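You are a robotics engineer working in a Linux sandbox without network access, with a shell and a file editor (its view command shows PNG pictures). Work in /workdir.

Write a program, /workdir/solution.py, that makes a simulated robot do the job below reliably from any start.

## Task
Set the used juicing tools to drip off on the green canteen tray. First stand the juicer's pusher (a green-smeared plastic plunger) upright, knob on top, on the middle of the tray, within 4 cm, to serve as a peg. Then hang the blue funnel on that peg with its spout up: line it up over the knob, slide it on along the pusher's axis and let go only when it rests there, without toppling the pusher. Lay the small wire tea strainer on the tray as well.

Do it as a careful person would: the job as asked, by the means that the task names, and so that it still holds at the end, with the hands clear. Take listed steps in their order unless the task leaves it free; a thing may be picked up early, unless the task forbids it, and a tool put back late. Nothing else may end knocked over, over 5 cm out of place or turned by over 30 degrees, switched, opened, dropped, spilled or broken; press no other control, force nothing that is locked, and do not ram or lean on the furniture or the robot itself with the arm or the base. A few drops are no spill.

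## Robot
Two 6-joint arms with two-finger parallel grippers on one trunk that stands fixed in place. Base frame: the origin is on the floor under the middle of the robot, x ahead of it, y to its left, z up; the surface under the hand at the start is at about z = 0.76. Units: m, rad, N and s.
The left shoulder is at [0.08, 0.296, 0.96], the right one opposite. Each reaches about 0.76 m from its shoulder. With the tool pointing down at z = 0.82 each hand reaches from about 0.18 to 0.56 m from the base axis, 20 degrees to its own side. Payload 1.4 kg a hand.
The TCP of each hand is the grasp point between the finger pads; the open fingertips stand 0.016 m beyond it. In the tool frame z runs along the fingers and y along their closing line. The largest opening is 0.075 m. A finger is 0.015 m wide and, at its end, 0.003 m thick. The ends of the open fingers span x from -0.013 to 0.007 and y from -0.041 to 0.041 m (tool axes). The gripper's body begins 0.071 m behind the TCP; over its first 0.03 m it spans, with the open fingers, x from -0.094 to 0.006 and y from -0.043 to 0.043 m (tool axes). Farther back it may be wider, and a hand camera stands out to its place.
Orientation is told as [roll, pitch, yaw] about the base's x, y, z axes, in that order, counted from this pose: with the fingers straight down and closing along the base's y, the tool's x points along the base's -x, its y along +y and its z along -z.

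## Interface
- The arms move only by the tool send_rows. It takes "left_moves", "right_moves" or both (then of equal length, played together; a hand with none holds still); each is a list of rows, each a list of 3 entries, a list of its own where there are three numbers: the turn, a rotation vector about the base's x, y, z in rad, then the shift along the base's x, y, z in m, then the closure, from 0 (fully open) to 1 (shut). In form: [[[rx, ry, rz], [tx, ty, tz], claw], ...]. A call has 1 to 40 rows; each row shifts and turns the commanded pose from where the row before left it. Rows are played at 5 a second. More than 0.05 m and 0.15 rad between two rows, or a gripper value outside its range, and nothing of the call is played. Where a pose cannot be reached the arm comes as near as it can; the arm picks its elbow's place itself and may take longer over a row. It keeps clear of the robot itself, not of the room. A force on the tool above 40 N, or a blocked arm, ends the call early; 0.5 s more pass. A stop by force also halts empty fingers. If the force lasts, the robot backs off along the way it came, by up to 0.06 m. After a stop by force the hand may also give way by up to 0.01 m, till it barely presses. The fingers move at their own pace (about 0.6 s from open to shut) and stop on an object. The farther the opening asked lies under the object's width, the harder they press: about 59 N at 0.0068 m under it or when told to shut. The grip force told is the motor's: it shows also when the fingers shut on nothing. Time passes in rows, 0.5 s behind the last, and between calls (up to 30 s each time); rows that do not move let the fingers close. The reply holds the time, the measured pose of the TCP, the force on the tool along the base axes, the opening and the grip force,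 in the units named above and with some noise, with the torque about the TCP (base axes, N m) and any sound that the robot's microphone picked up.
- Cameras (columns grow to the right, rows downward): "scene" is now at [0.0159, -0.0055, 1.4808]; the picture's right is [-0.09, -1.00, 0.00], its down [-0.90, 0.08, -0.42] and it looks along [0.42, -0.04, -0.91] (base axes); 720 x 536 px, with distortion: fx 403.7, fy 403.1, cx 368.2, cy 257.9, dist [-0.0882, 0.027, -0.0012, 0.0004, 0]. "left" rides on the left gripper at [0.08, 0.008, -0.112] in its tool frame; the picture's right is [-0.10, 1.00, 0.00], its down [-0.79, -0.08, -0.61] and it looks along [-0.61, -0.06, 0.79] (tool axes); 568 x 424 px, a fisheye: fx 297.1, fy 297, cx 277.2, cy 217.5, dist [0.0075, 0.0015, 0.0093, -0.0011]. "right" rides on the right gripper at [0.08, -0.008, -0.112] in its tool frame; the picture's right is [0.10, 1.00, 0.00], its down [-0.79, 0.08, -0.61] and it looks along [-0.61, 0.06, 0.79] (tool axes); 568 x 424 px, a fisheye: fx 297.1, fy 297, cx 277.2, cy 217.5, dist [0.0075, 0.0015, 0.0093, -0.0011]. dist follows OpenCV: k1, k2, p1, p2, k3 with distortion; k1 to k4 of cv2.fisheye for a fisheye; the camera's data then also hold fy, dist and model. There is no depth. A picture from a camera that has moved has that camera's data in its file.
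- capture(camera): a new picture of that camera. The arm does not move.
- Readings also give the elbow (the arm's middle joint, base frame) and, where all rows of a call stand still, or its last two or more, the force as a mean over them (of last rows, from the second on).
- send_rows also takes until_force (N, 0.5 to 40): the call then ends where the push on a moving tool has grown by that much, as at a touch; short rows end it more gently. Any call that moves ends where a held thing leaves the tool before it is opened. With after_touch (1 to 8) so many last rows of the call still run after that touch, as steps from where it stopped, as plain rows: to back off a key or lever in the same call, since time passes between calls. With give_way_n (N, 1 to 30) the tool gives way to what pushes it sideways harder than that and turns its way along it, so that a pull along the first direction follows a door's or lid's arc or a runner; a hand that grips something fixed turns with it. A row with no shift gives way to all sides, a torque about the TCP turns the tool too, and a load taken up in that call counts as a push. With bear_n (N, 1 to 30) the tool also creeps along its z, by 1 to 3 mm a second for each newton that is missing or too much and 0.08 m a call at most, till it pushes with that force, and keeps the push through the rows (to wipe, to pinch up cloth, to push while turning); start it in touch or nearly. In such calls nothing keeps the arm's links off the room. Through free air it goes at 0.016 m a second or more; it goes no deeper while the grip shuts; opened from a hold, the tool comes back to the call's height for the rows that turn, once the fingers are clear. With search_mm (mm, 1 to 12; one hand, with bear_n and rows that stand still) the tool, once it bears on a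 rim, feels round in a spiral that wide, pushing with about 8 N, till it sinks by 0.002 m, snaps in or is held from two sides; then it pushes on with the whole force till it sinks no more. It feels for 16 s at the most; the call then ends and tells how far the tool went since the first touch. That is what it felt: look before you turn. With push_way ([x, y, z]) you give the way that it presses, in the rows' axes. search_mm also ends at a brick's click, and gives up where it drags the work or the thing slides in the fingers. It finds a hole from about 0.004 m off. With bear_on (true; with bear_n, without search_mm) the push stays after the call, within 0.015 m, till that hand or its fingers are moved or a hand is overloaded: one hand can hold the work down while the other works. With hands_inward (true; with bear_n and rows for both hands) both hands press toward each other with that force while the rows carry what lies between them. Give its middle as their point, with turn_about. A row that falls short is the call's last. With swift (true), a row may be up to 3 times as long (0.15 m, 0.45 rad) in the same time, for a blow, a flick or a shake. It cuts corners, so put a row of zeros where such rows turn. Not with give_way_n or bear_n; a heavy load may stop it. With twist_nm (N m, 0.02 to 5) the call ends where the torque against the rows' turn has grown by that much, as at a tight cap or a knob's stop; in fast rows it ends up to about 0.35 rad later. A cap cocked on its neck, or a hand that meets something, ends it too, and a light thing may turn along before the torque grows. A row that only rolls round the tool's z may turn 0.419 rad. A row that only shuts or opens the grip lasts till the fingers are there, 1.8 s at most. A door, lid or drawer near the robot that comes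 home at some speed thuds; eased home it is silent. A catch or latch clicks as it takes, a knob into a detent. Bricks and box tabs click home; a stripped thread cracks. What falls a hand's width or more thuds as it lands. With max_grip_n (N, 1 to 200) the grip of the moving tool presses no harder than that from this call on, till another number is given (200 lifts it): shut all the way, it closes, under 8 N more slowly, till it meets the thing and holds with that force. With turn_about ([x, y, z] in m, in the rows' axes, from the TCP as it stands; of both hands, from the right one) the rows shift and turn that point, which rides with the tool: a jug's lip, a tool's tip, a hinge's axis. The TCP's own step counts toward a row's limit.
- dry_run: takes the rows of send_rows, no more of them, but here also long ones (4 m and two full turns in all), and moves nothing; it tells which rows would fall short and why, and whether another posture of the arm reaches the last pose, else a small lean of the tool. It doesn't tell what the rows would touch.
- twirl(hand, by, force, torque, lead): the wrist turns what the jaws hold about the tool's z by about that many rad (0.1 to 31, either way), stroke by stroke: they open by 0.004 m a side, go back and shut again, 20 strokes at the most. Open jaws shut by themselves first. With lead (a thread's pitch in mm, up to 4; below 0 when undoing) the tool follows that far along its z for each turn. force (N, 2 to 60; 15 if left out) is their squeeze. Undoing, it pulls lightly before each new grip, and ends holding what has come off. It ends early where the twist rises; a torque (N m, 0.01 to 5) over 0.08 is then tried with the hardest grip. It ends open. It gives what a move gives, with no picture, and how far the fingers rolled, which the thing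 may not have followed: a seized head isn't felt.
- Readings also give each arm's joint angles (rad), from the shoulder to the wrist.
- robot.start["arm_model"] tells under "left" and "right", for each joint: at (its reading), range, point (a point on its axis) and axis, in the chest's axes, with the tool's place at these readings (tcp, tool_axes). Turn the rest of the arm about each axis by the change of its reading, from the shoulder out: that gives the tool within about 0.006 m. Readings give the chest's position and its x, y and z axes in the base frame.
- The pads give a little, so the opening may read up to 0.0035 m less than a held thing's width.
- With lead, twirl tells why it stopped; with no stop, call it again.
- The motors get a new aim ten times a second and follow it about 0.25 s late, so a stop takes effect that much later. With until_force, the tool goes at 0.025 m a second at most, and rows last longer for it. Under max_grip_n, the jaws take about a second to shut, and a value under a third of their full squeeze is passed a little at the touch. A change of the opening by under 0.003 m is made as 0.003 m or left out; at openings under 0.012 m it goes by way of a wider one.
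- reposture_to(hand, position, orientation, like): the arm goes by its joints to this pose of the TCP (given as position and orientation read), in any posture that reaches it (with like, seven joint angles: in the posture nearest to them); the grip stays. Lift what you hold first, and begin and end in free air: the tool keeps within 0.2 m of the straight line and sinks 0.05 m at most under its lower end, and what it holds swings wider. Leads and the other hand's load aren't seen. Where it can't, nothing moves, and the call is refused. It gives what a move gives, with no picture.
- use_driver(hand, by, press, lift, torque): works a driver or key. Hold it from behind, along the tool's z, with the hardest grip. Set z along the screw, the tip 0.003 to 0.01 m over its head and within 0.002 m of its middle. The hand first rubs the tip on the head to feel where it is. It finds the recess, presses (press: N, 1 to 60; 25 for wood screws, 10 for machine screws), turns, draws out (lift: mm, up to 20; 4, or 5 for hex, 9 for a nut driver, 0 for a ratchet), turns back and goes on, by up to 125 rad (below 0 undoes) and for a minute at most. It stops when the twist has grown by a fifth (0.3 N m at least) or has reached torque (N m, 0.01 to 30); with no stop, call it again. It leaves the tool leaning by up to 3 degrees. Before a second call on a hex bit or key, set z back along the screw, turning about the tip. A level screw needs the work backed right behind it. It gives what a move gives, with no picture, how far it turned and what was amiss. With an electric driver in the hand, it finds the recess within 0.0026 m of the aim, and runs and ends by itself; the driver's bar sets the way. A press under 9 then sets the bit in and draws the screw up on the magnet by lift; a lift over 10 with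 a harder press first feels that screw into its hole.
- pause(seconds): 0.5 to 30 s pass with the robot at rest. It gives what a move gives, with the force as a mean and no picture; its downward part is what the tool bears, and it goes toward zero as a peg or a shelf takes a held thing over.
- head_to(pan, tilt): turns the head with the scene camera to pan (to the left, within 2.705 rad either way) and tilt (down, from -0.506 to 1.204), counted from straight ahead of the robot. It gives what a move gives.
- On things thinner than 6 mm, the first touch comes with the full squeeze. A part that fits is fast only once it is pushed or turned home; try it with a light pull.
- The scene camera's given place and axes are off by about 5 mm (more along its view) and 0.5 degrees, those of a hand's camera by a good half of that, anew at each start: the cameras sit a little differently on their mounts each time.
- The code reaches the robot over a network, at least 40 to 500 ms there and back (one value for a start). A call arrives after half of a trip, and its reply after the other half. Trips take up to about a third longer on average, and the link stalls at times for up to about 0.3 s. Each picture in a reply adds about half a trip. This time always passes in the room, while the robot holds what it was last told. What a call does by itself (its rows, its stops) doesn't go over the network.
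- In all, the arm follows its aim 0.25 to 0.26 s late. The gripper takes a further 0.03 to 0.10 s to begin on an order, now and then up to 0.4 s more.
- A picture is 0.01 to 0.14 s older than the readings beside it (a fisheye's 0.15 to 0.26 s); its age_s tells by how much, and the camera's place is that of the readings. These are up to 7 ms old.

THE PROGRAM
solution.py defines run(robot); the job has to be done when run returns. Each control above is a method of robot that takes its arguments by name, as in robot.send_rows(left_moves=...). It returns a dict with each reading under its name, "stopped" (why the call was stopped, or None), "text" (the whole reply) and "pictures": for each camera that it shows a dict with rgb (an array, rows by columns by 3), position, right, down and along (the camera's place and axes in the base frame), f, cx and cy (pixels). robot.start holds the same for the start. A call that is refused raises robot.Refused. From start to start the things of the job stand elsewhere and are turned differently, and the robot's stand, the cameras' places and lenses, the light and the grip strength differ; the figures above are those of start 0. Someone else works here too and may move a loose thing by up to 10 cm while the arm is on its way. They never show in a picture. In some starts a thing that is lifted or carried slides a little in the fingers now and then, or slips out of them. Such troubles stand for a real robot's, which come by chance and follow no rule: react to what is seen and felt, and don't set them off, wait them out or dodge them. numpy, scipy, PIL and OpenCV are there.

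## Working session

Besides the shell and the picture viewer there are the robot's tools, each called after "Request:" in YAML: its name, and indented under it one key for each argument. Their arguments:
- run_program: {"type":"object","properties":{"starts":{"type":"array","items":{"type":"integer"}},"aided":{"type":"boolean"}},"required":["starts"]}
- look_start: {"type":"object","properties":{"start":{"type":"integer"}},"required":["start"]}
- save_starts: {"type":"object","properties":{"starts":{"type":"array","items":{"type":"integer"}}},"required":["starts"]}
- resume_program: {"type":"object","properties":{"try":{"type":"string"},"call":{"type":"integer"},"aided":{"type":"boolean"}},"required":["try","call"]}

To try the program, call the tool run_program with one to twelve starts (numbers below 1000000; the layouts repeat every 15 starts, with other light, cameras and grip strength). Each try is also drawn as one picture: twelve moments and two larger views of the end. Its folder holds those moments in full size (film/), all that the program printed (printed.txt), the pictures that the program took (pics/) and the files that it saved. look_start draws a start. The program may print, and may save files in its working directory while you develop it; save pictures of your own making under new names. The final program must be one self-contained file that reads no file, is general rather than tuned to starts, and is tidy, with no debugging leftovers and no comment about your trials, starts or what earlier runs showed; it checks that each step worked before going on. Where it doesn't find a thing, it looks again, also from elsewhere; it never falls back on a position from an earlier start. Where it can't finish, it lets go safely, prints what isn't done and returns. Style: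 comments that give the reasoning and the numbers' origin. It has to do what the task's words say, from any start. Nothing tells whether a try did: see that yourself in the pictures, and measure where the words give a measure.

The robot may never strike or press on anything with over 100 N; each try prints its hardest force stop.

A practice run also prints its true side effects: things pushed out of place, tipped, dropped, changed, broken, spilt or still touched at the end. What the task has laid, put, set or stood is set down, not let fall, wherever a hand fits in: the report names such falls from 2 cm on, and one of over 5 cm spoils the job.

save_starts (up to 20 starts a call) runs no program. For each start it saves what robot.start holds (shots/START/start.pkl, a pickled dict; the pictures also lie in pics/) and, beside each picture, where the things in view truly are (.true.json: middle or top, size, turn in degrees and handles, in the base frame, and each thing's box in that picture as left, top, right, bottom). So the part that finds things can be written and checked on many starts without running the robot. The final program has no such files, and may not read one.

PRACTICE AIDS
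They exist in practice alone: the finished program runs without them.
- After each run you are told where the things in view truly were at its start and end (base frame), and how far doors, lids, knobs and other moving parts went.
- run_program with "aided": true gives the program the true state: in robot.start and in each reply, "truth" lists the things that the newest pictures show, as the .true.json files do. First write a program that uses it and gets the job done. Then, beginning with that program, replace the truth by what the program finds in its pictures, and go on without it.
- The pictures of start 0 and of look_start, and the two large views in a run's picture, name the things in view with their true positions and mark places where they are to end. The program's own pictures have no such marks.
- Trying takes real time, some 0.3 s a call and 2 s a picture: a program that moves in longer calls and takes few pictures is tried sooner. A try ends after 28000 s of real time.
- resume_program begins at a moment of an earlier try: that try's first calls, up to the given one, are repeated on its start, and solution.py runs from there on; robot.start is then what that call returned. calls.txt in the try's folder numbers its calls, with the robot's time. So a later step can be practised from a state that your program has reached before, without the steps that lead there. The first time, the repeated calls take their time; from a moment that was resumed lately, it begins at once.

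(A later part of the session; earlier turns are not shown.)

```bash
cd /workdir; cat src/b_things.py; cat src/e_hand.py
```

```text
# ---------------------------------------------------------------------------------------------
# The things.  Their measures come from outlines fitted to close views of them.

class Thing:
    """A rigid shape with a pose.  At rest its z is upright and its origin on the counter."""
    tint = None         # direction in Lab colour in which it differs from all around it, if any
    wires = ()          # half the widths of its wires; none where the contour is a plain edge
    # Limits for View.match.  Below the first a picture tells nothing about the thing; the second
    # lies between what chance edges give and what the thing's own contour does.
    least_match, sure_match = 0.0, 0.0
    lift = 0.042        # takes it over the tray's rim (0.022 m) with the arm's error to spare
    round = False       # whether it looks the same when it is turned round the vertical
    toppled = False
    spins = [np.eye(4)]     # the turns that leave its shape as it is

    def __init__(self, pose):
        self.pose = pose

    @property
    def position(self):
        return self.pose[:3, 3]

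    @property
    def bottom(self):
        return self.cloud()[:, 2].min()

    def at(self, pose):
        """A copy of it in another pose."""
        other = copy(self)
        other.pose = pose
        return other

    def cloud(self):
        """Points all over its surface (base frame)."""
        return placed(self.pose, self.skin)

    def off(self, pose):
        """How far any part of it is from where it would be in that pose."""
        return norm(self.cloud() - placed(pose, self.skin), axis=1).max()

    def lookalikes(self):
        """Its pose, and those that a fit might take for it."""
        return [self.pose]

    def suits(self, grip, width):
        """Whether the fingers can close to this width there with nothing else of it in the way:
        nothing wider between them, and nothing as far back as the gripper's body or camera."""
        x, y, z = placed(inv(grip), self.skin).T
        between = (z < 0.018) & (x < 0.01) & (x > 0.8 * z - 0.018)      # the wedge of a finger
        # The body begins 0.071 m behind the TCP, and the camera on its +x side at about 0.09 m.
        return (np.abs(y[between]).max() < width / 2 + 0.003
                and (z > np.where(x < 0.01, -0.065, -0.085)).all())


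class Turned(Thing):
    """A solid of revolution, given by its profile: (radius, height) from the foot up."""
    least_match, sure_match = 0.3, 0.49
    spins = spun(np.eye(4), 10)

    @property
    def toppled(self):
        return tilt_of(self.pose) > 30 * DEG

    @property
    def round(self):
        return not self.toppled

    @cached_property
    def skin(self):
        return np.concatenate([ring(r, z, 4 + int(600 * r))
                               for r, z in [*sampled(self.profile, 0.01)[0], *self.profile]])

    @classmethod
    def rests(cls):
        """The ways it can rest on a level top, with its middle over the origin: standing, or
        lying on the two widest parts of its profile."""
        (r1, z1), (r2, z2) = cls.profile[cls.lies_on]
        axes = turn([0, np.pi / 2 - np.arctan2(r2 - r1, z2 - z1), 0])
        origin = -np.r_[(axes @ cls.middle)[:2], (axes @ [r1, 0, z1])[2]]
        return [[np.eye(4)], spun(frame(origin, axes), 15)]

    def grips(self, place):
        """The ways to take it to such a place.  Each is a family of tool poses that differ by a
        turn round the axis, the width there, and a flaw: how much room it is worth to avoid it.

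        Upright, it is held at the first site, from which the fingers can leave upwards.  Taking
        it slantwise lets the hand's camera see its foot.  Lying, it is taken any way that works.
        """
        sites = self.sites if self.at(place).toppled else self.sites[:1]
        ways = (product(sites, range(35, 76, 5), [0]) if self.round else
                product(sites, range(35, 146, 10), [0, np.pi]))
        grips = [(width, frame(height * UP, tool_axes(0, lean * DEG))
                  @ frame(-short * UP, turn(roll * UP)))
                 for (height, width, short), lean, roll in ways]
        return [(self.spins @ grip, width, 0) for width, grip in grips if self.suits(grip, width)]

    def evidence(self, views):
        """Above 1 if it is there.  One of the three cameras may see nothing of it."""
        return np.mean(sorted(view.match(self) for view in views)[1:]) / self.sure_match

    def radius_at(self, height):
        r, z = self.profile.T
        return np.interp(height, z + 1e-9 * np.arange(len(z)), r, left=0, right=0)

    def contour(self, eye, spacing):
        """Visible points where the surface turns away from the eye, and tangents (own frame).

        The tangents run counter-clockwise round the shape as the eye sees it.
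        """
        r, z = self.profile.T
        rise, run = np.diff(z), np.diff(r)
        distance, bearing = np.hypot(*eye[:2]), np.arctan2(eye[1], eye[0])
        # Band i faces the eye where swing[i] * cos(angle from the bearing) + level[i] > 0.
        swing, level = rise * distance, -run * (eye[2] - z[:-1]) - rise * r[:-1]
        parts = []
        for i in range(len(rise)):
            if abs(level[i]) < abs(swing[i]):
                points, ways = sampled(self.profile[i:i + 2], spacing)
                for side in (1, -1):
                    angle = bearing + side * np.arccos(-level[i] / swing[i])
                    plane = np.array([[np.cos(angle), np.sin(angle), 0], UP])
                    parts.append((points @ plane, side * ways @ plane))
            if i > 0 and run[i - 1] * rise[i] > rise[i - 1] * run[i]:       # a convex edge
                points, ways = sampled(ring(r[i], z[i]), spacing)
                cosine = np.cos(np.arctan2(points[:, 1], points[:, 0]) - bearing)
                below, above = (swing[k] * cosine + level[k] > 0 for k in (i - 1, i))
                ways = ways * np.where(above, 1, -1)[:, None]
                parts.append((points[below != above], ways[below != above]))
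        points, ways = map(np.concatenate, zip(*parts))
        hidden = self.hides(points, eye)
        return points[~hidden], ways[~hidden]

    def hides(self, points, eye):
        """For each point, whether the solid lies between it and the eye (own frame)."""
        sight = (eye - points) / norm(eye - points, axis=1)[:, None]
        # Probe the 0.18 m of each line of sight that are nearest to the solid.
        first = np.maximum(((self.middle - points) * sight).sum(1) - 0.09, 0.003)
        depths = first[:, None] + np.arange(0, 0.18, 0.003)
        ahead = points[:, None] + sight[:, None] * depths[..., None]
        return (norm(ahead[..., :2], axis=2) < self.radius_at(ahead[..., 2]) - 3e-4).any(1)


class Pusher(Turned):
    name = "pusher"
    # Tapered body, flange, the knob's stem and its cap.
    profile = np.array([(0, 0), (22, 0), (23, 1.5), (25.5, 108.5), (35, 108.5), (35, 116.5),
                        (13.7, 121.5), (13.7, 136.6), (16.2, 142), (16.2, 144.5), (13.6, 146),
                        (0, 146)]) / 1000
    lies_on = [2, 4]    # corners of the profile: foot and flange
    middle = np.array([0, 0, 0.085])
    size = 0.028        # half the width of its patch of colour
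    # Where to grip: the height, the width there, and how far the TCP stops short of the axis.
    # A shallow grip lets the hand roll to the side without a fingertip meeting the counter.
    sites = [(0.14, 0.031, 0), (0.065, 0.049, 0), (0.065, 0.049, 0.008), (0.02, 0.047, 0.008)]

    @staticmethod
    def likeness(view):
        return view.colour(55, 105, 0.12)       # yellowish green


class Funnel(Turned):
    name = "funnel"
    # Rim, cone and spout.
    profile = np.array([(0, 0), (57.5, 0), (57.5, 5), (8.4, 71.4), (5.8, 125), (0, 125)]) / 1000
    lies_on = [2, 4]    # the rim and the spout's end
    middle = np.array([0, 0, 0.025])
    size = 0.055
    tint = np.float32([0, 0.3, -0.95])
    sites = [(0.093, 0.016, 0), (0.093, 0.016, 0.006)]          # low on the spout
    seat = 0.0875       # how far above the pusher's foot the rim is when the cone meets the knob

    @cached_property
    def skin(self):
        tab = ring(0.076, 0.002)[:-1]       # a small tab on the rim, which may point anywhere
        return np.r_[super().skin, tab[placed(self.pose, tab)[:, 2] > COUNTER_Z]]

    @classmethod
    def rests(cls):
        return super().rests() + [[frame((Tray.floor + cls.seat) * UP)]]

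    @property
    def lift(self):
        return 0.09 if self.hangs else super().lift     # the knob reaches 0.06 m into it

    @property
    def hangs(self):
        """Nothing but the peg can hold it up in the air."""
        return self.round and self.position[2] > COUNTER_Z + 0.8 * self.seat

    @staticmethod
    def likeness(view):
        return view.colour(200, 245, 0.3)       # blue


class Strainer(Thing):
    """The origin is under the bowl and the handle slopes down along x to the counter."""
    name = "strainer"
    middle = np.array([0, 0, 0.03])
    size = 0.034
    wires = (0.0012, 0.0022)                # handle and rim
    least_match, sure_match = 0.14, 0.35    # steel wire shows faintly on a steel counter
    lift = 0.07                             # if it swings in the fingers, the bowl drops 0.04 m
    plane = frame([0, 0, 0.0346], turn([0, 13.5 * DEG, 0]))     # of the rim and the handle
    bend = ring(1, 0, 12)[:7, [1, 0, 2]]                        # half a circle, bulging along x
    handle = np.r_[[(35, 9.8, 0), (55, 6.1, 0)], 7.9 * bend + (131.3, 0, 0),
                   [(55, -6.1, 0), (35, -9.8, 0)]] / 1000
    hook = (-7.1 * bend - (38.6, 0, 2.2)) / 1000
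    # Where to grip: how far from the bowl's middle, how deep the fingertips reach past the
    # wires, and the flaw.  At the first site the wires are parallel and 19 mm clear of the
    # counter.  The others hold less well, but keep off the tray's rim if it lies across that.
    sites = [(0.068, 0.012, 0), (0.053, 0.012, 0.008), (0.068, 0.007, 0.012),
             (0.053, 0.007, 0.016), (0.09, 0.007, 0.014), (0.115, 0.007, 0.016)]

    @cached_property
    def skin(self):
        bowl = [ring(0.034 * np.cos(a), -0.034 * np.sin(a), 12) for a in (0.4, 0.8, 1.2, 1.5)]
        return np.r_[self.contour(None, 0.01)[0], placed(self.plane, np.concatenate(bowl))]

    @classmethod
    def rests(cls):
        return [spun(np.eye(4), 8)]

    def grips(self, place):
        """From above, across the handle's two wires.  Leaning is a flaw too: it brings the camera
        down to a grazing view, which tells the height less well."""
        grips = [(frame(placed(self.plane, [along, 0, 0]) + (0.016 - depth) * UP,
                        tool_axes(heading, lean * DEG)), flaw + 0.03 * (lean * DEG) ** 2)
                 for (along, depth, flaw), heading, lean
                 in product(self.sites, (0, np.pi), range(-10, 31, 10))]
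        return [([grip], 0.017, flaw) for grip, flaw in grips if self.suits(grip, 0.019)]

    def lookalikes(self):
        """Turned by 8 degrees, one wire of the handle lies where the other did; turned end for
        end, both do."""
        return [self.pose @ frame([shift, 0, 0], turn(angle * DEG * UP))
                for shift, angle in [(0, 0), (0, 8), (0, -8), (0.165, 180)]]

    def evidence(self, views):
        """Above 1 if it is there.  From afar the wire is faint, so the mesh counts too.  Summed
        over three pictures, the glitter of other things comes to about 1.15 at most."""
        mesh = placed(self.pose @ self.plane, np.r_[ring(0.01, -0.01, 8), ring(0.022, -0.008, 16)])
        beside = placed(self.pose @ self.plane, ring(0.05, -0.012, 24))
        return sum(view.match(self) + view.likeness_at(Strainer, mesh).mean()
                   - view.likeness_at(Strainer, beside).mean() for view in views) / 1.15

    def contour(self, eye, spacing):
        lines = [sampled(line, spacing) for line in (ring(0.0338, 0), self.handle, self.hook)]
        points, ways = map(np.concatenate, zip(*lines))
        return placed(self.plane, points), ways @ self.plane[:3, :3].T

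    @staticmethod
    def likeness(view):
        """The mesh glitters: its brightness changes from pixel to pixel in every direction."""
        weakest = np.sqrt(np.maximum(cv2.cornerMinEigenVal(view.lab[..., 0].copy(), 5, 3), 0))
        return weakest / (weakest + 0.5) * (view.hsv[..., 1] < 0.3)


class Tray(Thing):
    """The origin is under its middle and its long sides run along y."""
    name = "tray"
    least_match, sure_match = 0.1, 0.3      # the arms hide much of its rim
    tint = np.float32([0, -0.8, 0.6])
    floor = 0.004                           # its thickness
    half = np.array([0.16, 0.215])          # half the outer measures
    half_floor = np.array([0.13, 0.185])    # ... and those of the flat floor

    def __init__(self, pose):
        super().__init__(pose)
        # The rim is a flat lip and a sloping wall.
        self.skin = np.concatenate([sampled(self.loop(inset, z), 0.008)[0] for inset, z in
                                    [(0, 0.0223), (0.009, 0.0223), (0.02, 0.013)]])

    def loop(self, inset, z):
        """A line all round, this far in from the edge, whose corners have a radius of 52 mm."""
        arc = ring(0.052 - inset, z, 40)
        corners = [arc[10 * i:10 * i + 11] + np.r_[(self.half - 0.052) * signs, 0]
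                   for i, signs in enumerate([(1, 1), (-1, 1), (-1, -1), (1, -1)])]
        return np.concatenate(corners + [corners[0][:1]])

    def contour(self, eye, spacing):
        return sampled(self.loop(0, 0.0193), 2 * spacing)

    def margin(self, points):
        """How far the points lie inside the flat floor (the least; below 0 if outside)."""
        return (self.half_floor - np.abs(placed(inv(self.pose), points)[..., :2])).min((-1, -2))

    @staticmethod
    def likeness(view):
        return view.colour(103, 160, 0.2)       # a bluer green than the pusher's


class Fingers(Thing):
    """The edges of the fingers that the hand's own camera sees, in the tool frame."""
    back = np.array([(8.4, 1.7, 10.7), (8.3, 6.5, -15.3), (8.8, 21.2, -52)]) / 1000
    pad = np.array([(-2.8, -0.3, 13.6), (-16.4, -0.2, -1), (-42.5, 1.1, -33)]) / 1000

    def __init__(self, pose, opening):
        super().__init__(pose)
        self.edges = [[(edge + [0, opening / 2, 0]) * [1, side, 1]
                       for edge in (self.back, self.pad)] for side in (1, -1)]

    def contour(self, eye, spacing):
        lines = [sampled(edge, spacing) for finger in self.edges for edge in finger]
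        return tuple(map(np.concatenate, zip(*lines)))


# ---------------------------------------------------------------------------------------------
# The hands

class Hand:
    """One arm with its gripper and camera.

    The true pose is some millimetres and degrees off the reading.  That error is measured with
    the hand's camera and holds for poses nearby.  The reading in turn trails the aim, so the aim
    is corrected till the reading is right.
    """

    def __init__(self, robot, side):
        self.robot, self.side, self.arm = robot, side, Arm(robot.start, side)
        self.note(robot.start)
        self.aim, self.claw = self.reading, 0.0
        self.error = np.eye(4)
        camera = View(robot.start["pictures"][side]).stated
        self.mount = self.stated_mount = inv(self.reading) @ camera
        self.load = None    # what it holds
        self.grip = None    # the tool's pose in the frame of what it holds
        self.width = None   # of what it holds, at the grip

    @property
    def pose(self):
        return self.reading @ self.error

    @property
    def holds(self):
        return self.load is not None and self.opening > self.width / 2

    def note(self, reply):
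        axes = Rotation.from_euler("xyz", reply[self.side + "_orientation"]).as_matrix()
        self.reading = frame(reply[self.side + "_position"], axes @ tool_axes(0, 0))
        self.opening = reply[self.side + "_grip_width"]
        self.force = reply[self.side + "_ft_force"]

    def send(self, aims):
        """One row to each aim, then two at rest, so that a picture taken next is not stale."""
        aims = self.arm.within_reach(np.array([*aims, aims[-1], aims[-1]]))
        while aims:
            batch, aims = aims[:40], aims[40:]
            steps = map(step_between, [self.aim, *batch], batch)
            rows = [[step[3:].tolist(), step[:3].tolist(), self.claw] for step in steps]
            try:
                reply = self.robot.send_rows(**{self.side + "_moves": rows})
            except self.robot.Refused as refusal:
                raise Setback(f"a move of the {self.side} arm was refused: {refusal}") from None
            self.note(reply)
            self.aim = self.reading if reply["stopped"] else batch[-1]
            if self.load:
                self.load.pose = self.pose @ inv(self.grip)
            if reply["stopped"]:
                raise Setback(f"the {self.side} arm was stopped: {reply['stopped']}")

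    def go(self, route):
        """Through the poses of the route at 0.125 m/s, aiming high by what a load makes it sag."""
        aims, sag = [self.aim], 0.006 * UP * bool(self.load)
        for pose in route:
            aims += line_between(aims[-1], shifted(pose @ inv(self.error), sag), 0.025)
        self.send(aims[1:])

    def nudge(self, shift, rotation=(0, 0, 0)):
        """Move the aim at 0.05 m/s; the lead that it has on the tool stays."""
        self.send(line_between(self.aim, stepped(self.aim, np.r_[shift, rotation]), 0.01))

    def settle(self, pose, within):
        """Close in on the pose.  Friction holds the joints back, so it takes a few steps."""
        for _ in range(6):
            miss = step_between(self.pose, pose)
            if max(norm(miss[:3]), 0.1 * norm(miss[3:])) < within:
                return
            self.nudge(miss[:3], miss[3:])
            lead = step_between(self.reading, self.aim)[:3]
            # Friction and weight account for up to 0.03 m and 20 N at full reach, 7 N upwards.
            if norm(lead) > 0.04 or norm(self.force) > 25 or self.force[2] > 10:
                self.nudge(-lead)
                raise Setback(f"something holds the {self.side} hand back")

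    def lower(self, drop, doubt):
        """Lower the load till it rests, which should be after drop, give or take doubt (m).

        The force reading is too rough for things this light.  But once the load rests, the tool
        stays behind its aim by 2 mm more with every step of 2 mm.  The joints also stick and
        slip by some 3 mm, so a touch that comes too early has to show twice as clearly.
        """
        expected, lags = self.pose[2, 3] - drop, []
        self.nudge(-max(drop - doubt, 0) * UP)
        for _ in range(15 + round(doubt / 0.001)):
            lags.append(self.reading[2, 3] - self.aim[2, 3])
            steps = 3 if self.pose[2, 3] < expected + 0.007 else 6
            if len(lags) > steps and lags[-1] > max(lags[:-steps]) + 0.0015 * steps:
                dbg('lowered', round(1000 * (self.pose[2, 3] - expected), 1), 'after', len(lags))
                self.nudge(0.001 * steps * UP)      # take the push off; the load stays down
                return True
            self.nudge(-0.002 * UP)
        return False

    def set_opening(self, opening):
        self.claw = float(np.clip(1 - opening / FULL_OPENING, 0, 1))
        self.send([self.aim])

    def withdraw(self):
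        """Up and back along the fingers, which takes them off a knob, a spout or a handle."""
        self.nudge((backed_off(self.pose, 0.05, 0.04) - self.pose)[:3, 3])

    def balls(self, poses, opening, carried=np.zeros((0, 4))):
        """Arm, gripper and the balls carried (tool frame) at the poses, and the arm's leeway."""
        poses = np.asarray(poses)
        links, leeway = self.arm.links(poses @ inv(self.error))
        own = np.r_[hand_balls(opening), carried]
        centres = own[:, :3] @ np.swapaxes(poses[:, :3, :3], 1, 2) + poses[:, None, :3, 3]
        own = np.dstack([centres, np.broadcast_to(own[:, 3], centres.shape[:2])])
        return np.concatenate([links, own], 1), leeway

    def body(self):
        return self.balls([self.pose], self.opening)[0][0]

    def clearance(self, poses, width, room):
        """For each pose the least of the arm's leeway and of the gaps, also on the fingertips'
        way as they close to this width.  The counter's height is known well, so 5 mm over it
        are as good as 30 mm from anything else."""
        wide = opening_for(width)
        closing = np.r_[hand_balls((wide + width) / 2), hand_balls(width)]
        balls, leeway = self.balls(poses, wide, closing[closing[:, 2] > -0.01])
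        centres, radii = balls[..., :3], balls[..., 3]
        gaps = np.minimum(room.gaps(centres) - radii, 6 * (room.heights(centres) - radii))
        return np.minimum(gaps.min(1), leeway)

    def view(self):
        view = View(self.robot.capture(camera=self.side)["pictures"][self.side])
        self.reading = view.stated @ inv(self.stated_mount)
        view.pose = self.pose @ self.mount
        return view

    def mask_gripper(self, view):
        view.mask_fingers(Fingers(self.pose, self.opening))
        body = placed(self.pose, grid([-0.09, 0.008], [-0.055, 0, 0.055], [-0.06, -0.1]))
        cv2.fillConvexPoly(view.usable, cv2.convexHull(view.project(body).astype(np.int32)), 0)

    def calibrate(self):
        """The camera sits some 3 mm off its stated place; the fingers in its picture tell how.
        They are so near that this shifts them by 10 pixels, hence the starts all around."""
        view = self.view()
        fingers = Fingers(self.pose, self.opening)
        align_best(view, around(view.pose, 0.005) + around(view.pose, 0.01), [(view, fingers)],
                   {view: slack(0.004, 0.004, 0.3, 0.3)}, (8, 8, 5, 3, 2))
        self.mount = inv(self.pose) @ view.pose

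    def adopt(self, view):
        """Take over what a fit has found out about the camera's pose and that of the load."""
        error = inv(self.reading) @ view.pose @ inv(self.mount)
        if norm(error[:3, 3]) > 0.045:      # with the head camera's, it stays under 0.03 m
            raise Setback(f"the pictures do not agree with the readings of the {self.side} arm")
        self.error = error
        if self.load:
            self.grip = inv(self.load.pose) @ self.pose
```

```bash
cd /workdir; cat src/a_geometry.py src/c_seeing.py; cat dev/res91.py dev/late.py dev/logfoot.py dev/slip.py
```

```text
"""Set the juicing tools to drip off: pusher on the tray, funnel on the pusher, strainer beside.

The program goes round one loop: look at the counter, then do the first step that is still open.
So every step is checked by the next look, and a thing that was moved or has fallen is simply
found again.

The arms' readings are millimetres and degrees off, and there is no depth picture.  So shapes of
the things are fitted to the edges in the pictures, which places hand, load and goal against one
another.  Only the last millimetres down are done by touch.
"""
from collections import namedtuple
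from contextlib import suppress
from copy import copy
from functools import cached_property
from itertools import product

import cv2
import numpy as np
from numpy.linalg import inv, norm
from scipy.linalg import block_diag
from scipy.spatial import cKDTree
from scipy.spatial.transform import Rotation

COUNTER_Z = 0.76        # the height of the counter, as given
FULL_OPENING = 0.075    # of the gripper, as given
UP = np.array([0.0, 0.0, 1.0])
DEG = np.pi / 180


class Setback(Exception):
    """A step did not work out: the program looks at the counter anew and goes on from there."""


# ---------------------------------------------------------------------------------------------
# Poses are 4 x 4 matrices in the base frame; a step is a shift and a rotation vector (6 numbers)

def turn(vector):
    return cv2.Rodrigues(np.asarray(vector, float))[0]


def frame(position=(0, 0, 0), axes=np.eye(3)):
    pose = np.eye(4)
    pose[:3, :3], pose[:3, 3] = axes, position
    return pose


def placed(pose, points):
    return np.asarray(points) @ pose[:3, :3].T + pose[:3, 3]


def stepped(pose, step):
    return frame(pose[:3, 3] + step[:3], turn(step[3:]) @ pose[:3, :3])


def shifted(pose, shift):
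    return frame(pose[:3, 3] + shift, pose[:3, :3])


def step_between(a, b):
    turned = Rotation.from_matrix(b[:3, :3] @ a[:3, :3].T).as_rotvec()
    return np.r_[b[:3, 3] - a[:3, 3], turned]


def line_between(a, b, pace):
    """Poses from just after a up to b, at most pace (m) and 4 * pace (rad) apart."""
    step = step_between(a, b)
    count = int(max(norm(step[:3]), norm(step[3:]) / 4) / pace) + 1
    return [stepped(a, step * (i + 1) / count) for i in range(count)]


def spun(pose, spacing):
    """The pose turned all round the vertical through the origin, spacing degrees apart."""
    return [frame(axes=turn(angle * DEG * UP)) @ pose for angle in range(0, 360, spacing)]


def around(pose, distance):
    """The pose, and the same shifted either way along each axis."""
    return [shifted(pose, distance * way) for way in [0, *np.eye(3), *-np.eye(3)]]


def tilt_of(pose):
    return np.arccos(np.clip(pose[2, 2], -1, 1))


def tool_axes(heading, lean):
    """Fingers down, then swung out by lean towards heading; they close along a level line."""
    return turn(heading * UP) @ turn([0, -lean, 0]) @ np.diag([-1.0, 1.0, -1.0])


def sampled(corners, spacing):
    """Points along a polyline, with its direction at each."""
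    corners = np.asarray(corners, float)
    lengths = norm(np.diff(corners, axis=0), axis=1)
    marks = np.r_[0, np.cumsum(lengths)]
    count = max(1, round(marks[-1] / spacing))
    along = (np.arange(count) + 0.5) * marks[-1] / count
    leg = np.searchsorted(marks, along) - 1
    ways = (corners[leg + 1] - corners[leg]) / lengths[leg, None]
    return corners[leg] + ways * (along - marks[leg])[:, None], ways


def ring(radius, z, count=48):
    angles = np.linspace(0, 2 * np.pi, count + 1)
    return np.c_[radius * np.cos(angles), radius * np.sin(angles), np.full(count + 1, z)]


def gaps_to_boxes(points, boxes):
    """For each point the distance to the nearest of the upright boxes (two corners each)."""
    points = points[..., None, :]
    outside = np.maximum(boxes[:, 0] - points, points - boxes[:, 1])
    return norm(np.maximum(outside, 0), axis=-1).min(-1)


def grid(*axes):
    return np.stack(np.meshgrid(*axes, indexing="ij"), -1).reshape(-1, len(axes))


# ---------------------------------------------------------------------------------------------
# Seeing: the contours of the shapes are fitted to the edges in the pictures

class View:
    """One picture, with the camera's pose as far as it is known."""

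    def __init__(self, picture):
        axes = np.array([picture["right"], picture["down"], picture["along"]], float).T
        axes = Rotation.from_matrix(axes).as_matrix()       # the figures come rounded
        self.pose = self.stated = frame(picture["position"], axes)
        self.things = {}    # those that may hide one another
        self.likenesses = {}
        self.lens = np.array([[picture["f"], 0, picture["cx"]],
                              [0, picture["fy"], picture["cy"]], [0, 0, 1]], float)
        self.dist = np.array(picture["dist"], float)
        self.fisheye = picture["model"] == "fisheye"
        # Steel and robot are grey, so they give the camera's colour cast.  However warm or cold
        # that is, their green stays about midway between red and blue, unlike a coloured thing's.
        rgb = picture["rgb"].astype(np.float32) / 255
        top, (red, green, blue) = rgb.max(2), cv2.split(rgb)
        grey = rgb[(np.abs((red + blue) / 2 - green) < 0.15 * green) & (top > 0.15) & (top < 0.9)]
        if len(grey):
            rgb = np.clip(rgb / np.median(grey / grey.mean(1, keepdims=True), axis=0), 0, 1)
        rgb = cv2.GaussianBlur(rgb, (0, 0), 0.6)
        self.hsv = cv2.cvtColor(rgb, cv2.COLOR_RGB2HSV)
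        # Lightness counts less than colour: reflections change it most.
        self.lab = cv2.cvtColor(rgb, cv2.COLOR_RGB2Lab) * np.float32([0.6, 1, 1])
        self.usable = cv2.erode((top > 0).astype(np.uint8), np.ones((5, 5)), borderValue=0)

    @property
    def position(self):
        return self.pose[:3, 3]

    def colour(self, low_hue, high_hue, saturation):
        """Where the hue (degrees) is in this range, and the picture is bright enough to tell."""
        h, s, v = cv2.split(self.hsv)
        return np.float32((h > low_hue) & (h < high_hue) & (s > saturation) & (v > 0.12))

    def likeness_at(self, kind, points):
        """How much the picture looks like this kind of thing at the points, from 0 to 1."""
        if kind not in self.likenesses:
            self.likenesses[kind] = kind.likeness(self) * self.usable
        return read(self.likenesses[kind], self.project(np.array(points, ndmin=3)),
                    cv2.BORDER_CONSTANT)

    def project(self, points):
        x, y, z = np.moveaxis((points - self.position) @ self.pose[:3, :3], -1, 0)
        k = self.dist
        if self.fisheye:
            radius = np.hypot(x, y) + 1e-12
            angle = np.arctan2(radius, z)
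            scale = angle * np.polyval([*k[::-1], 1], np.minimum(angle, 1.4) ** 2) / radius
            u, v = x * scale, y * scale
        else:
            x, y = x / np.maximum(z, 1e-3), y / np.maximum(z, 1e-3)
            square = x * x + y * y
            scale = np.polyval([k[4], k[1], k[0], 1], np.minimum(square, 2))
            u = x * scale + 2 * k[2] * x * y + k[3] * (square + 2 * x * x)
            v = y * scale + 2 * k[3] * x * y + k[2] * (square + 2 * y * y)
        return np.stack([u, v], -1) * self.lens[[0, 1], [0, 1]] + self.lens[:2, 2]

    def rays(self, pixels):
        undistort = cv2.fisheye.undistortPoints if self.fisheye else cv2.undistortPoints
        flat = undistort(np.reshape(pixels, (-1, 1, 2)).astype(float), self.lens, self.dist)
        rays = np.c_[flat[:, 0], np.ones(len(flat))] @ self.pose[:3, :3].T
        return rays / norm(rays, axis=1)[:, None]

    def at_height(self, pixels, z):
        rays = self.rays(pixels)
        return self.position + rays * ((z - self.position[2]) / rays[:, 2:])

    def mask_fingers(self, fingers):
        """Leave out what the fingers hide, with a margin of 4 pixels."""
        for edges in fingers.edges:
            corners = self.project(placed(fingers.pose, np.concatenate(edges)))
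            hull = cv2.convexHull(corners.round().astype(np.int32))
            cv2.fillConvexPoly(self.usable, hull, 0)
            cv2.polylines(self.usable, [hull], True, 0, 8)

    def mask_balls(self, balls):
        """Leave out what these balls hide."""
        for ball in balls:
            way = ball[:3] - self.position
            if way @ self.pose[:3, 2] > 1.5 * ball[3]:
                across = np.linalg.svd(way[None])[2][1:]
                rim = self.project(ball[:3] + ring(ball[3], 0, 12)[:, :2] @ across)
                cv2.fillConvexPoly(self.usable, rim.round().astype(np.int32), 0)

    def outline(self, thing):
        """The thing's contour in view: points (own frame), pixels, outward normals (picture)."""
        metres_per_pixel = norm(thing.position - self.position) / self.lens[0, 0]
        eye = placed(inv(thing.pose), self.position)
        points, ways = thing.contour(eye, np.clip(2.5 * metres_per_pixel, 0.002, 0.004))
        pixels = self.project(placed(thing.pose, points))
        ways = self.project(placed(thing.pose, points + 1e-4 * ways)) - pixels
        normals = np.c_[-ways[:, 1], ways[:, 0]] / (norm(ways, axis=1)[:, None] + 1e-12)
        seen = read(self.usable, pixels[None], cv2.BORDER_CONSTANT)[0] > 0
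        for solid in self.things.values():
            if isinstance(solid, Turned) and solid is not thing:
                back = inv(solid.pose)
                seen &= ~solid.hides(placed(back @ thing.pose, points), placed(back, self.position))
        return points[seen], pixels[seen], normals[seen]

    def contrast(self, thing, pixels, normals):
        """How strongly the picture shows a contour of the thing across the normals there."""
        def fall(inner, outer):
            change = (read(self.lab, pixels + inner * normals)
                      - read(self.lab, pixels + outer * normals))
            return norm(change, axis=-1) if thing.tint is None else change @ thing.tint

        if thing.wires:     # a wire is brighter or darker than both its sides
            scale = self.lens[0, 0] / norm(thing.position - self.position)
            return np.max([fall(0, -half) + fall(0, half) - fall(-half, half)
                           for half in 1 + scale * np.array(thing.wires)], axis=0) / 2
        return np.maximum(fall(-0.6, 0.6), 0)

    def best_shift(self, thing, span):
        """The shift (pixels, up to span) that lays the contour best on the picture, and the
        match there: 0 for no edge at all, towards 1 for a sharp one all along."""
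        _, pixels, normals = self.outline(thing)
        if len(pixels) == 0:
            return np.zeros(2), 0.0
        steps = 1.5 * np.arange(-(span // 1.5), span // 1.5 + 1)
        shifts, stride = grid(steps, steps), 1 + len(pixels) // 150
        moved, normals = pixels[::stride] + shifts[:, None], normals[::stride]
        # An edge that crosses the contour is no evidence for it.
        strength = np.maximum(self.contrast(thing, moved, normals)
                              - self.contrast(Thing, moved, normals[:, ::-1] * [1, -1]), 0)
        # A contrast of 2, a little above the grain, counts half; under 30 points prove little.
        match = (strength / (strength + 2)).sum(1) / max(len(normals), 30)
        best = np.argmax(match * (1 - 0.15 * (norm(shifts, axis=1) / (span + 1)) ** 2))
        return shifts[best], match[best]

    def match(self, thing):
        return self.best_shift(thing, 0)[1]

    def find_edges(self, thing, reach):
        """For each contour point the best edge within reach (pixels), and a weight for it.

        Over a long reach single points go astray, so the contour is first shifted as a whole.
        """
        points, pixels, normals = self.outline(thing)
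        if len(points) == 0:
            return points, pixels, normals, np.zeros(0)
        belief = 1
        if reach > 8:
            shift, match = self.best_shift(thing, reach)
            pixels, reach, belief = pixels + shift, reach // 4 + 1, match > thing.least_match
        offsets = np.arange(-reach - 0.5, reach + 0.6, 0.5)
        across = pixels + offsets[:, None, None] * normals
        along = normals[:, ::-1] * [1, -1]
        strength = np.mean([self.contrast(thing, across + k * along, normals)
                            for k in (-1.5, 0, 1.5)], axis=0)
        before, here, after = strength[:-2], strength[1:-1], strength[2:]
        weight = belief * here / (here + 3) * ((here > before) & (here >= after))
        best = (weight * np.exp(-0.7 * (offsets[1:-1, None] / reach) ** 2)).argmax(0)
        pick = best, np.arange(len(points))
        summit = 0.25 * (before - after) / np.minimum(before - 2 * here + after, -1e-6)
        offset = offsets[best + 1] + np.clip(summit[pick], -0.25, 0.25)
        return points, pixels + offset[:, None] * normals, normals, weight[pick]


def read(image, pixels, border=cv2.BORDER_REPLICATE):
    return cv2.remap(image, pixels.astype(np.float32), None, cv2.INTER_LINEAR, borderMode=border)


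def slack(shift, height, tilt, spin):
    """How far a pose may be off: level, in height (m), in tilt and round the vertical (deg).
    It is kept as the stiffness of a spring that holds the pose."""
    spread = np.r_[shift, shift, height, np.array([tilt, tilt, spin]) * DEG]
    return np.diag(np.maximum(spread, 1e-5) ** -2)


def carried(thing):
    """The slack of a thing in the hand: that of the arm's readings, as given."""
    return slack(0.008, 0.008, 4, 0 if thing.round else 4)


def pinched(thing, tool):
    """The slack of a thing between the pads, which can slide and swing only along them."""
    axes = tool[:3, :3].T
    lever = np.cross(np.eye(3), thing.position - tool[:3, 3])
    at_tool = np.block([[axes, axes @ lever], [0 * axes, axes]])
    spread = np.r_[0.004, 0.001, 0.004, 2 * DEG, 4 * DEG, 2 * DEG]
    return at_tool.T @ np.diag(spread ** -2) @ at_tool


def align(pairs, free, reaches=(7, 5, 3, 3, 2)):
    """Correct the poses of the views and things in free (each with its slack) by least squares,
    so that for every (view, thing) of pairs the contour lies on the edges."""
    column = {body: slice(6 * i, 6 * i + 6) for i, body in enumerate(free)}
    expected = {body: body.pose for body in free}
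    stiffness = block_diag(*free.values())
    for reach in reaches:
        matches = [(view, thing, *view.find_edges(thing, reach)) for view, thing in pairs]
        for _ in range(3):
            normal = stiffness.copy()
            pull = stiffness @ np.concatenate([step_between(b.pose, expected[b]) for b in free])
            for view, thing, points, edges, normals, weight in matches:
                world = placed(thing.pose, points)
                probes = view.project(world + 1e-5 * np.eye(4, 3)[:, None])
                across = ((probes - edges) * normals).sum(2)
                miss, slope = across[3], (across[:3] - across[3]).T / 1e-5
                jacobian = np.zeros((len(points), len(pull)))
< truncated lines 322-363 >
... stats, _ = cv2.connectedComponentsWithStats(mask)
    if count < 2:
        return np.zeros((0, 2))
    return np.argwhere(labels == 1 + stats[1:, cv2.CC_STAT_AREA].argmax())[:, ::-1]


def find_tray(view):
    pixels = largest_patch(Tray.likeness(view))
    if len(pixels) < 3000:      # the tray covers some 25000 pixels of the head camera's picture
        return None
    points = view.at_height(pixels, COUNTER_Z + 0.02)
    middle, sides, angle = cv2.minAreaRect(points[:, :2].astype(np.float32))
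    heading = ((angle + 90 * (sides[0] > sides[1]) + 90) % 180 - 90) * DEG
    tray = Tray(frame([*middle, COUNTER_Z], turn(heading * UP)))
    align([(view, tray)], {tray: slack(0.05, 0, 0, 10)}, (30, 30, 15, 8, 8, 4, 3))
    return tray if view.match(tray) > tray.sure_match else None


def find_fences(view, tray):
    """Boxes that the arms keep out of, or none if the juicer does not show.  The job needs
    nothing behind the tray, where the cups stand, or right of it, where the sealer is."""
    # The juicer stands left of the tray and is told by its green lid, whose skirt is 0.15 m up.
    # It is sought only there, since tray and floor take on that green where they are overexposed.
    (x, y), skirt, region = tray.position[:2], COUNTER_Z + 0.15, np.zeros_like(view.usable)
    corners = view.project(grid([0.25, 0.9], [y + 0.3, y + 0.8], [skirt]))
    cv2.fillConvexPoly(region, cv2.convexHull(corners.astype(np.int32)), 1)
    lid = largest_patch(Pusher.likeness(view) * region)
    if len(lid) < 3000:         # it covers some 10000 pixels
        return []
    lid_x, lid_y = view.at_height(lid, skirt)[:, :2].min(0)
    dbg('lid', (np.r_[lid_x, lid_y] - tray.position[:2]).round(3), len(lid))
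    return [[(lid_x - 0.02, lid_y - 0.02, 0), (lid_x + 0.3, lid_y + 0.2, COUNTER_Z + 0.24)],
            [(x + 0.195, -1, 0), (2, y + 0.2, 1.15)],
            [(x - 0.14, -1, 0), (2, y - 0.24, 1.18)],
            [(0, 0.56, 0), (2, 2, 2)],                  # the partition on the left
            [(-1, -1, 0), (0.14, 1, 0.86)]]             # the robot's own stand


def candidates(views, kind, height, boxes):
    """The places within the arms' reach where the views show most of this kind of thing's look.

    Each picture is spread out on a level plane at the height of the thing's middle.  There the
    thing lies at the same place in all of them, while taller and lower things do not.  Places
    deep in the boxes are left out.
    """
    cell = 0.004
    xs, ys = np.arange(0.14, 0.86, cell), np.arange(-0.45, 0.6, cell)
    points = grid(xs, ys, [height]).reshape(len(xs), len(ys), 3)
    plan = sum(view.likeness_at(kind, points) for view in views)
    blob = (cv2.GaussianBlur(plan, (0, 0), 0.6 * kind.size / cell)
            - cv2.GaussianBlur(plan, (0, 0), 1.4 * kind.size / cell))
    peaks = (blob == cv2.dilate(blob, np.ones((9, 9)))) & (blob > 0.05)
    points = points[peaks][np.argsort(-blob[peaks])]
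    cores = np.array(boxes) + [[0.05, 0.05, 0], [-0.05, -0.05, 0]]
    return points[gaps_to_boxes(points, cores) > 0][:6]


_S={'start': {'stopped': None, 'text': 't: 0.0\nleft_position: [0.3059, 0.3003, 0.884]\nleft_orientation: [-0.009, -0.001, 0.0]\nleft_ft_force: [0.1, -0.5, 0.4]\nleft_torque: [-0.02, 0.01, 0.02]\nleft_grip_width: 0.075\nleft_finger_force: 0.1\nleft_joint angles: [-0.005, 0.138, 0.0, 2.066, 0.934, 1.562, -0.005]\nleft_elbow: [0.116, 0.3001, 1.2209]\nright_position: [0.3883, -0.2213, 0.8753]\nright_orientation: [0.011, -0.005, 0.002]\nright_ft_force: [-0.4, 0.8, 0.3]\nright_torque: [0.04, -0.02, -0.01]\nright_grip_width: 0.075\nright_finger_force: 0.0\nright_joint angles: [0.204, 0.471, 0.0, 1.66, 1.004, 1.562, 0.204]\nright_elbow: [0.1968, -0.2722, 1.1952]\nchest position: [-0.0001, 0.0001, 0.96]\nchest axes: [[1.0, 0.0, 0.0], [0.0, 1.0, 0.0], [0.0, 0.0, 1.0]]\nhead pan, tilt: [0.162, 0.969]', 't': 0.0, 'left_position': [0.3059, 0.3003, 0.884], 'left_orientation': [-0.009, -0.001, 0.0], 'left_ft_force': [0.1, -0.5, 0.4], 'left_torque': [-0.02, 0.01, 0.02], 'left_grip_width': 0.075, 'left_finger_force': 0.1, 'left_joint angles': [-0.005, 0.138, 0.0, 2.066, 0.934, 1.562, -0.005], 'left_elbow': [0.116, 0.3001, 1.2209], 'right_position': [0.3883, -0.2213, 0.8753], 'right_orientation': [0.011, -0.005, 0.002], 'right_ft_force': [-0.4, 0.8, 0.3], 'right_torque': [0.04, -0.02, -0.01], 'right_grip_width': 0.075, 'right_finger_force': 0.0, 'right_joint angles': [0.204, 0.471, 0.0, 1.66, 1.004, 1.562, 0.204], 'right_elbow': [0.1968, -0.2722, 1.1952], 'chest position': [-0.0001, 0.0001, 0.96], 'chest axes': [[1.0, 0.0, 0.0], [0.0, 1.0, 0.0], [0.0, 0.0, 1.0]], 'head pan, tilt': [0.162, 0.969], 'arm_model': {'left': {'at': [-0.00489, 0.1384, 0.0, 2.06664, 0.9341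, 1.56259, -0.00506], 'range': [[-2.58309, 3.01942], [-1.53589, 2.05949], [0.0, 0.0], [0.03491, 3.05433], [-1.53589, 1.53589], [0.03491, 3.10669], [-2.05949, 2.05949]], 'point': [[0.06, 0.3, -0.0409], [0.08, 0.3001, 0.0], [0.08, 0.3001, 0.0], [0.1164, 0.3002, 0.2615], [0.3493, 0.3014, 0.1646], [0.389, 0.3016, 0.0907], [0.3496, 0.3011, 0.0553]], 'axis': [[0.0, 0.0, -1.0], [-0.0048, 1.0, 0.0], [0.0, 0.0, 0.0], [-0.0048, 1.0, 0.0], [-0.0048, 1.0, 0.0], [1.0, 0.0048, 0.0023], [-0.0024, 0.0081, 1.0]], 'slides': [False, False, False, False, False, False, False], 'tcp': [0.3059, 0.3001, -0.0758], 'tool_axes': [[-1.0, 0.0003, -0.0024], [0.0003, 1.0, -0.0081], [0.0024, -0.0081, -1.0]]}, 'right': {'at': [0.20473, 0.47089, 0.0, 1.66051, 1.00374, 1.56224, 0.20368], 'range': [[-2.58309, 3.01942], [-1.53589, 2.05949], [0.0, 0.0], [0.03491, 3.05433], [-1.53589, 1.53589], [0.03491, 3.10669], [-2.05949, 2.05949]], 'point': [[0.06, -0.3, -0.0409], [0.0796, -0.2959, 0.0], [0.0796, -0.2959, 0.0], [0.1969, -0.2715, 0.2353], [0.4312, -0.2229, 0.1558], [0.4704, -0.2148, 0.082], [0.4319, -0.2224, 0.0465]], 'axis': [[0.0, 0.0, 1.0], [-0.2034, 0.9791, 0.0], [0.0, 0.0, 0.0], [-0.2034, 0.9791, 0.0], [-0.2034, 0.9791, 0.0], [-0.9791, -0.2034, -0.0063], [0.0044, 0.0097, -0.9999]], 'slides': [False, False, False, False, False, False, False], 'tcp': [0.3884, -0.2212, -0.0847], 'tool_axes': [[-1.0, -0.0012, -0.0044], [-0.0012, 1.0, 0.0097], [0.0044, 0.0097, -0.9999]]}}, 'pictures': {'left': {'position': [0.2252, 0.309, 0.995], 'right': [0.0988, 0.9951, -0.0077], 'down': [0.7851, -0.0732, 0.615], 'along': [0.6114, -0.0667, -0.7885], 'f': 297.1, 'cx': 277.2, 'cy': 217.5, 'fy': 297.0, 'dist': [0.0075, 0.0015, 0.0093, -0.0011], 'model': 'fisheye', 'age_s': 0.213, 'rgb': None}, 'right': {'position': [0.3076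, -0.2298, 0.9864], 'right': [-0.0977, 0.9952, 0.0098], 'down': [0.784, 0.0709, 0.6166], 'along': [0.613, 0.0679, -0.7872], 'f': 297.1, 'cx': 277.2, 'cy': 217.5, 'fy': 297.0, 'dist': [0.0075, 0.0015, 0.0093, -0.0011], 'model': 'fisheye', 'age_s': 0.214, 'rgb': None}}}, 'boxes': [[[0.3569279294152779, 0.3245116947206677, 0], [0.6769279294152779, 0.5445116947206677, 1.0]], [[0.6267042948786021, -1, 0], [2, 0.11091318190789826, 1.15]], [[0.29170429487860217, -1, 0], [2, -0.3290868180921017, 1.18]], [[0, 0.56, 0], [2, 2, 2]], [[-1, -1, 0], [0.14, 1, 0.86]]], 'mounts': {'left': [[-0.09795283066368728, -0.787123587344152, -0.6089677341300138, 0.08052469968063952], [0.9951898269603954, -0.07843612408615164, -0.058693975439398194, 0.010588136820584293], [-0.0015656562553355731, -0.6117877349905066, 0.791020427065999, -0.11800147319074905], [0.0, 0.0, 0.0, 1.0]], 'right': [[0.09655090870476422, -0.7877099440017847, -0.6084332059881262, 0.08217551229267961], [0.9953274316344998, 0.07709104119240151, 0.05814013419095874, -0.006752518806092178], [0.0011071874978394783, -0.61120374302566, 0.7914725255163749, -0.11438024353114029], [0.0, 0.0, 0.0, 1.0]]}, 'head_error': [[0.9999791970127173, -0.005236741046946985, -0.0037659109135240974, 0.0025819666901414737], [0.0052140153897303676, 0.9999682906556452, -0.006019279586746638, 0.004935673256645123], [0.003797312907443286, 0.005999518850290304, 0.9999747927764223, 0.0068301859189783265], [0.0, 0.0, 0.0, 1.0]], 'errs': {'left': [[0.9993078646856131, -0.03714724434567422, -0.0019682009563602885, 0.0038992012942198895], [0.03719430062756893, 0.9986443749947924, 0.03641423199903871, -0.0013832115033056702], [0.0006128444401993037, -0.036462234281192295, 0.9993348437300229, -0.0008055503677204534], [0.0, 0.0, 0.0, 1.0]], 'right': [[0.9988934584700806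, -0.04408795231680709, 0.01637409802686794, 0.00761414364724744], [0.04391695421114737, 0.9989783095930942, 0.010660117041727582, -5.8508720550742854e-05], [-0.01682735149981769, -0.009929220666212827, 0.9998091071891976, -0.00017767727349093931], [0.0, 0.0, 0.0, 1.0]]}, 'things': {'tray': [[0.9999719935385855, -0.007484125764885885, -3.2818614554327815e-08, 0.4302116461349988], [0.007484125764889594, 0.9999719935385801, 1.1419208336374659e-07, -0.08766704285484812], [3.1963067507878075e-08, -1.1443450388635648e-07, 0.9999999999999933, 0.7600010016027215], [0.0, 0.0, 0.0, 1.0]], 'funnel': [[0.34809882388540614, 0.9374578437506335, -8.379046998030849e-08, 0.43736561198050833], [-0.9374578437506207, 0.34809882388541585, 1.6265995121739096e-07, -0.09747671157721322], [1.8165421118316004e-07, 2.1928295606426698e-08, 0.999999999999983, 0.8514986441739988], [0.0, 0.0, 0.0, 1.0]], 'pusher': [[1.0, 3.878505312084805e-11, -2.6786169986112476e-09, 0.43528829700339516], [-3.878510288519277e-11, 0.9999999999999999, 3.886992747280754e-09, -0.09603688590211029], [2.6786169969789063e-09, -3.886992743592037e-09, 0.9999999999999999, 0.7640000276318283], [0.0, 0.0, 0.0, 1.0]], 'strainer': [[-0.11768626606116922, -0.9930508258798123, -5.237181904179185e-09, 0.3079491538079454], [0.9930508258798134, -0.11768626606116896, -2.623712225687544e-09, 0.2649431511426928], [1.9891352096072062e-09, -5.509562710291982e-09, 0.9999999999999999, 0.7599998319531174], [0.0, 0.0, 0.0, 1.0]]}, 'pose': [[0.11805356101343138, -0.9927797247614369, 0.021254995522181894, 0.29843256216323516], [-0.9791510212493395, -0.11994287221936041, -0.16394201715895637, 0.33108304041074527], [0.1653076958838456, -0.0014579116468545563, -0.9862409645594727, 0.7816207660952381], [0.0, 0.0, 0.0, 1.0]]}
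_do=Job.do; _init=Job.__init__
def _i(s,robot):
    now=robot.start; st=dict(_S['start']); st['pictures']={k:dict(v,rgb=np.full((8,8,3),99,np.uint8)) for k,v in st['pictures'].items()}
    robot.start=st; _init(s,robot); robot.start=now
def _d(s):
    K={'pusher':Pusher,'funnel':Funnel,'strainer':Strainer,'tray':Tray}
    s.things.update({K[n]:K[n](np.array(p)) for n,p in _S['things'].items()})
    s.scene.boxes=_S['boxes']; s.scene.head_error=np.array(_S['head_error'])
    for h in s.hands:
        h.note(s.robot.start); h.aim=h.reading; h.mount=np.array(_S['mounts'][h.side]); h.error=np.array(_S['errs'][h.side])
    h=s.hands[0]; h.claw=1.0
    pick=s.pick; settle=h.settle
    def once(plan):
        s.pick=pick; h.load,h.grip,h.width=plan.thing,inv(plan.thing.pose)@np.array(_S['pose']),plan.width
        def skip(*a):
            h.settle=settle; h.load.pose=h.pose@inv(h.grip)
            if LATE:   # as if the carry had just ended
                fih=s.scene.find_in_hand; travel=s.travel
                def no(*a): s.scene.find_in_hand=fih
                def stay(*a): s.travel=travel
                s.scene.find_in_hand=no; s.travel=stay
        h.settle=skip
    s.pick=once
    try: s.lay_strainer()
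    except Setback as e: print('first:',e)
    s.rise=lambda:None
    _do(s)
Job.__init__=_i; Job.do=_d
LATE=False
LATE=True
# ---- practice logging
import pickle as _pk, traceback as _tb
_LOG=[]; _EV=[]
def _pack(rep):
    r=dict(rep)
    if r.get('pictures'):
        r['pictures']={k:dict(v,rgb=cv2.imencode('.png',v['rgb'],[cv2.IMWRITE_PNG_COMPRESSION,1])[1]) for k,v in r['pictures'].items()}
    return r
class _Spy:
    def __init__(s,robot):
        s._r=robot; s.start=robot.start; s.Refused=robot.Refused; _LOG.append(('start',{},_pack(robot.start)))
    def __getattr__(s,n):
        f=getattr(s._r,n)
        def g(**kw):
            rep=f(**kw); _LOG.append((n,kw,_pack(rep))); return rep
        return g
_print=print
def print(*a):
    _print(f'[{len(_LOG)-1}]',*a)
def dbg(*a):
    _EV.append((len(_LOG)-1,' '.join(str(x) for x in a)))
_FITS=[]
_vinit=View.__init__
def _vi(self,picture):
    _vinit(self,picture); self.call=len(_LOG)-1
View.__init__=_vi
def record(tag,views,things,hands=()):
    _FITS.append(dict(tag=tag,call=len(_LOG)-1,things={t.name:t.pose.copy() for t in things},
        hands={h.side:(h.pose,h.reading,h.aim) for h in hands},
        views=[dict(call=v.call,pose=v.pose.copy(),out={t.name:v.outline(t)[1].astype(np.float32) for t in things},
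                    sup={t.name:round(v.support(t),2) for t in things}) for v in views]))
_run=run
def run(robot):
    try: _run(_Spy(robot))
    except Exception: _print(_tb.format_exc()[-1500:])
    finally:
        _pk.dump(dict(log=_LOG,ev=_EV,fits=_FITS),open('log.pkl','wb'))

def _support(self, thing):
    """The share of the contour in view that lies on an edge."""
    points, edges, normals, weight = self.find_edges(thing, 3)
    miss = ((self.project(placed(thing.pose, points)) - edges) * normals).sum(1)
    return np.sum((np.abs(miss) < 1.1) & (weight > 0.25)) / max(len(points), 40)
View.support=_support
# ---- practice only: let each thing fall once, to exercise the recovery
_KINDS=('pusher','funnel','strainer')
_rng=np.random.default_rng()
_WHEN={k:(_rng.choice(['lift','carry','down'],p=[.3,.6,.1]),_rng.random()) for k in _KINDS}
_PHASE={'now':None,'n':0}
def _phase(cls,name,tag):
    f=getattr(cls,name)
    def g(s,*a,**k):
        _PHASE.update(now=tag,n=0); return f(s,*a,**k)
    setattr(cls,name,g)
_phase(Job,'pick','lift'); _phase(Job,'put','carry'); _phase(Job,'descend','down')
_send=Hand.send
def _slip(self,aims):
    w=self.load and _WHEN.get(self.load.name)
    if w and w[0]==_PHASE['now']:
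        _PHASE['n']+=1
        if w[0]!='lift' or _PHASE['n']==1:
            del _WHEN[self.load.name]
            aims=list(aims); k=len(aims) if w[0]!='carry' else max(1,int(w[1]*len(aims)))
            kick=np.zeros(3)
            if self.load.name=='pusher':
                a=_rng.random()*2*np.pi; kick=np.array([np.cos(a),np.sin(a),0])*_rng.uniform(.08,.14)
            if w[0]=='lift': aims=aims+[shifted(aims[-1],.01*UP)]; k+=1
            held,free=aims[:k],(aims[k:]+[aims[-1]]*2)[:2]
            held=held+[stepped(held[-1],np.r_[0,0,0,kick*i]) for i in (1,2)]*bool(kick.any())
            free=[stepped(p,np.r_[0,0,0,kick*2]) for p in free]
            path=self.arm.within_reach(np.array(held+free+[free[-1]]*6))
            claws=[1]*len(held)+[.2]*5+[1]*3
            rows=[[s[3:].tolist(),s[:3].tolist(),c] for s,c in zip(map(step_between,[self.aim,*path],path),claws)]
            r=self.robot.send_rows(**{self.side+'_moves':rows[-40:]}); self.note(r); self.aim=self.reading if r['stopped'] else path[-1]
            raise Setback(f'EMULATED SLIP {w[0]} {w[1]:.2f}')
    _send(self,aims)
Hand.send=_slip
```

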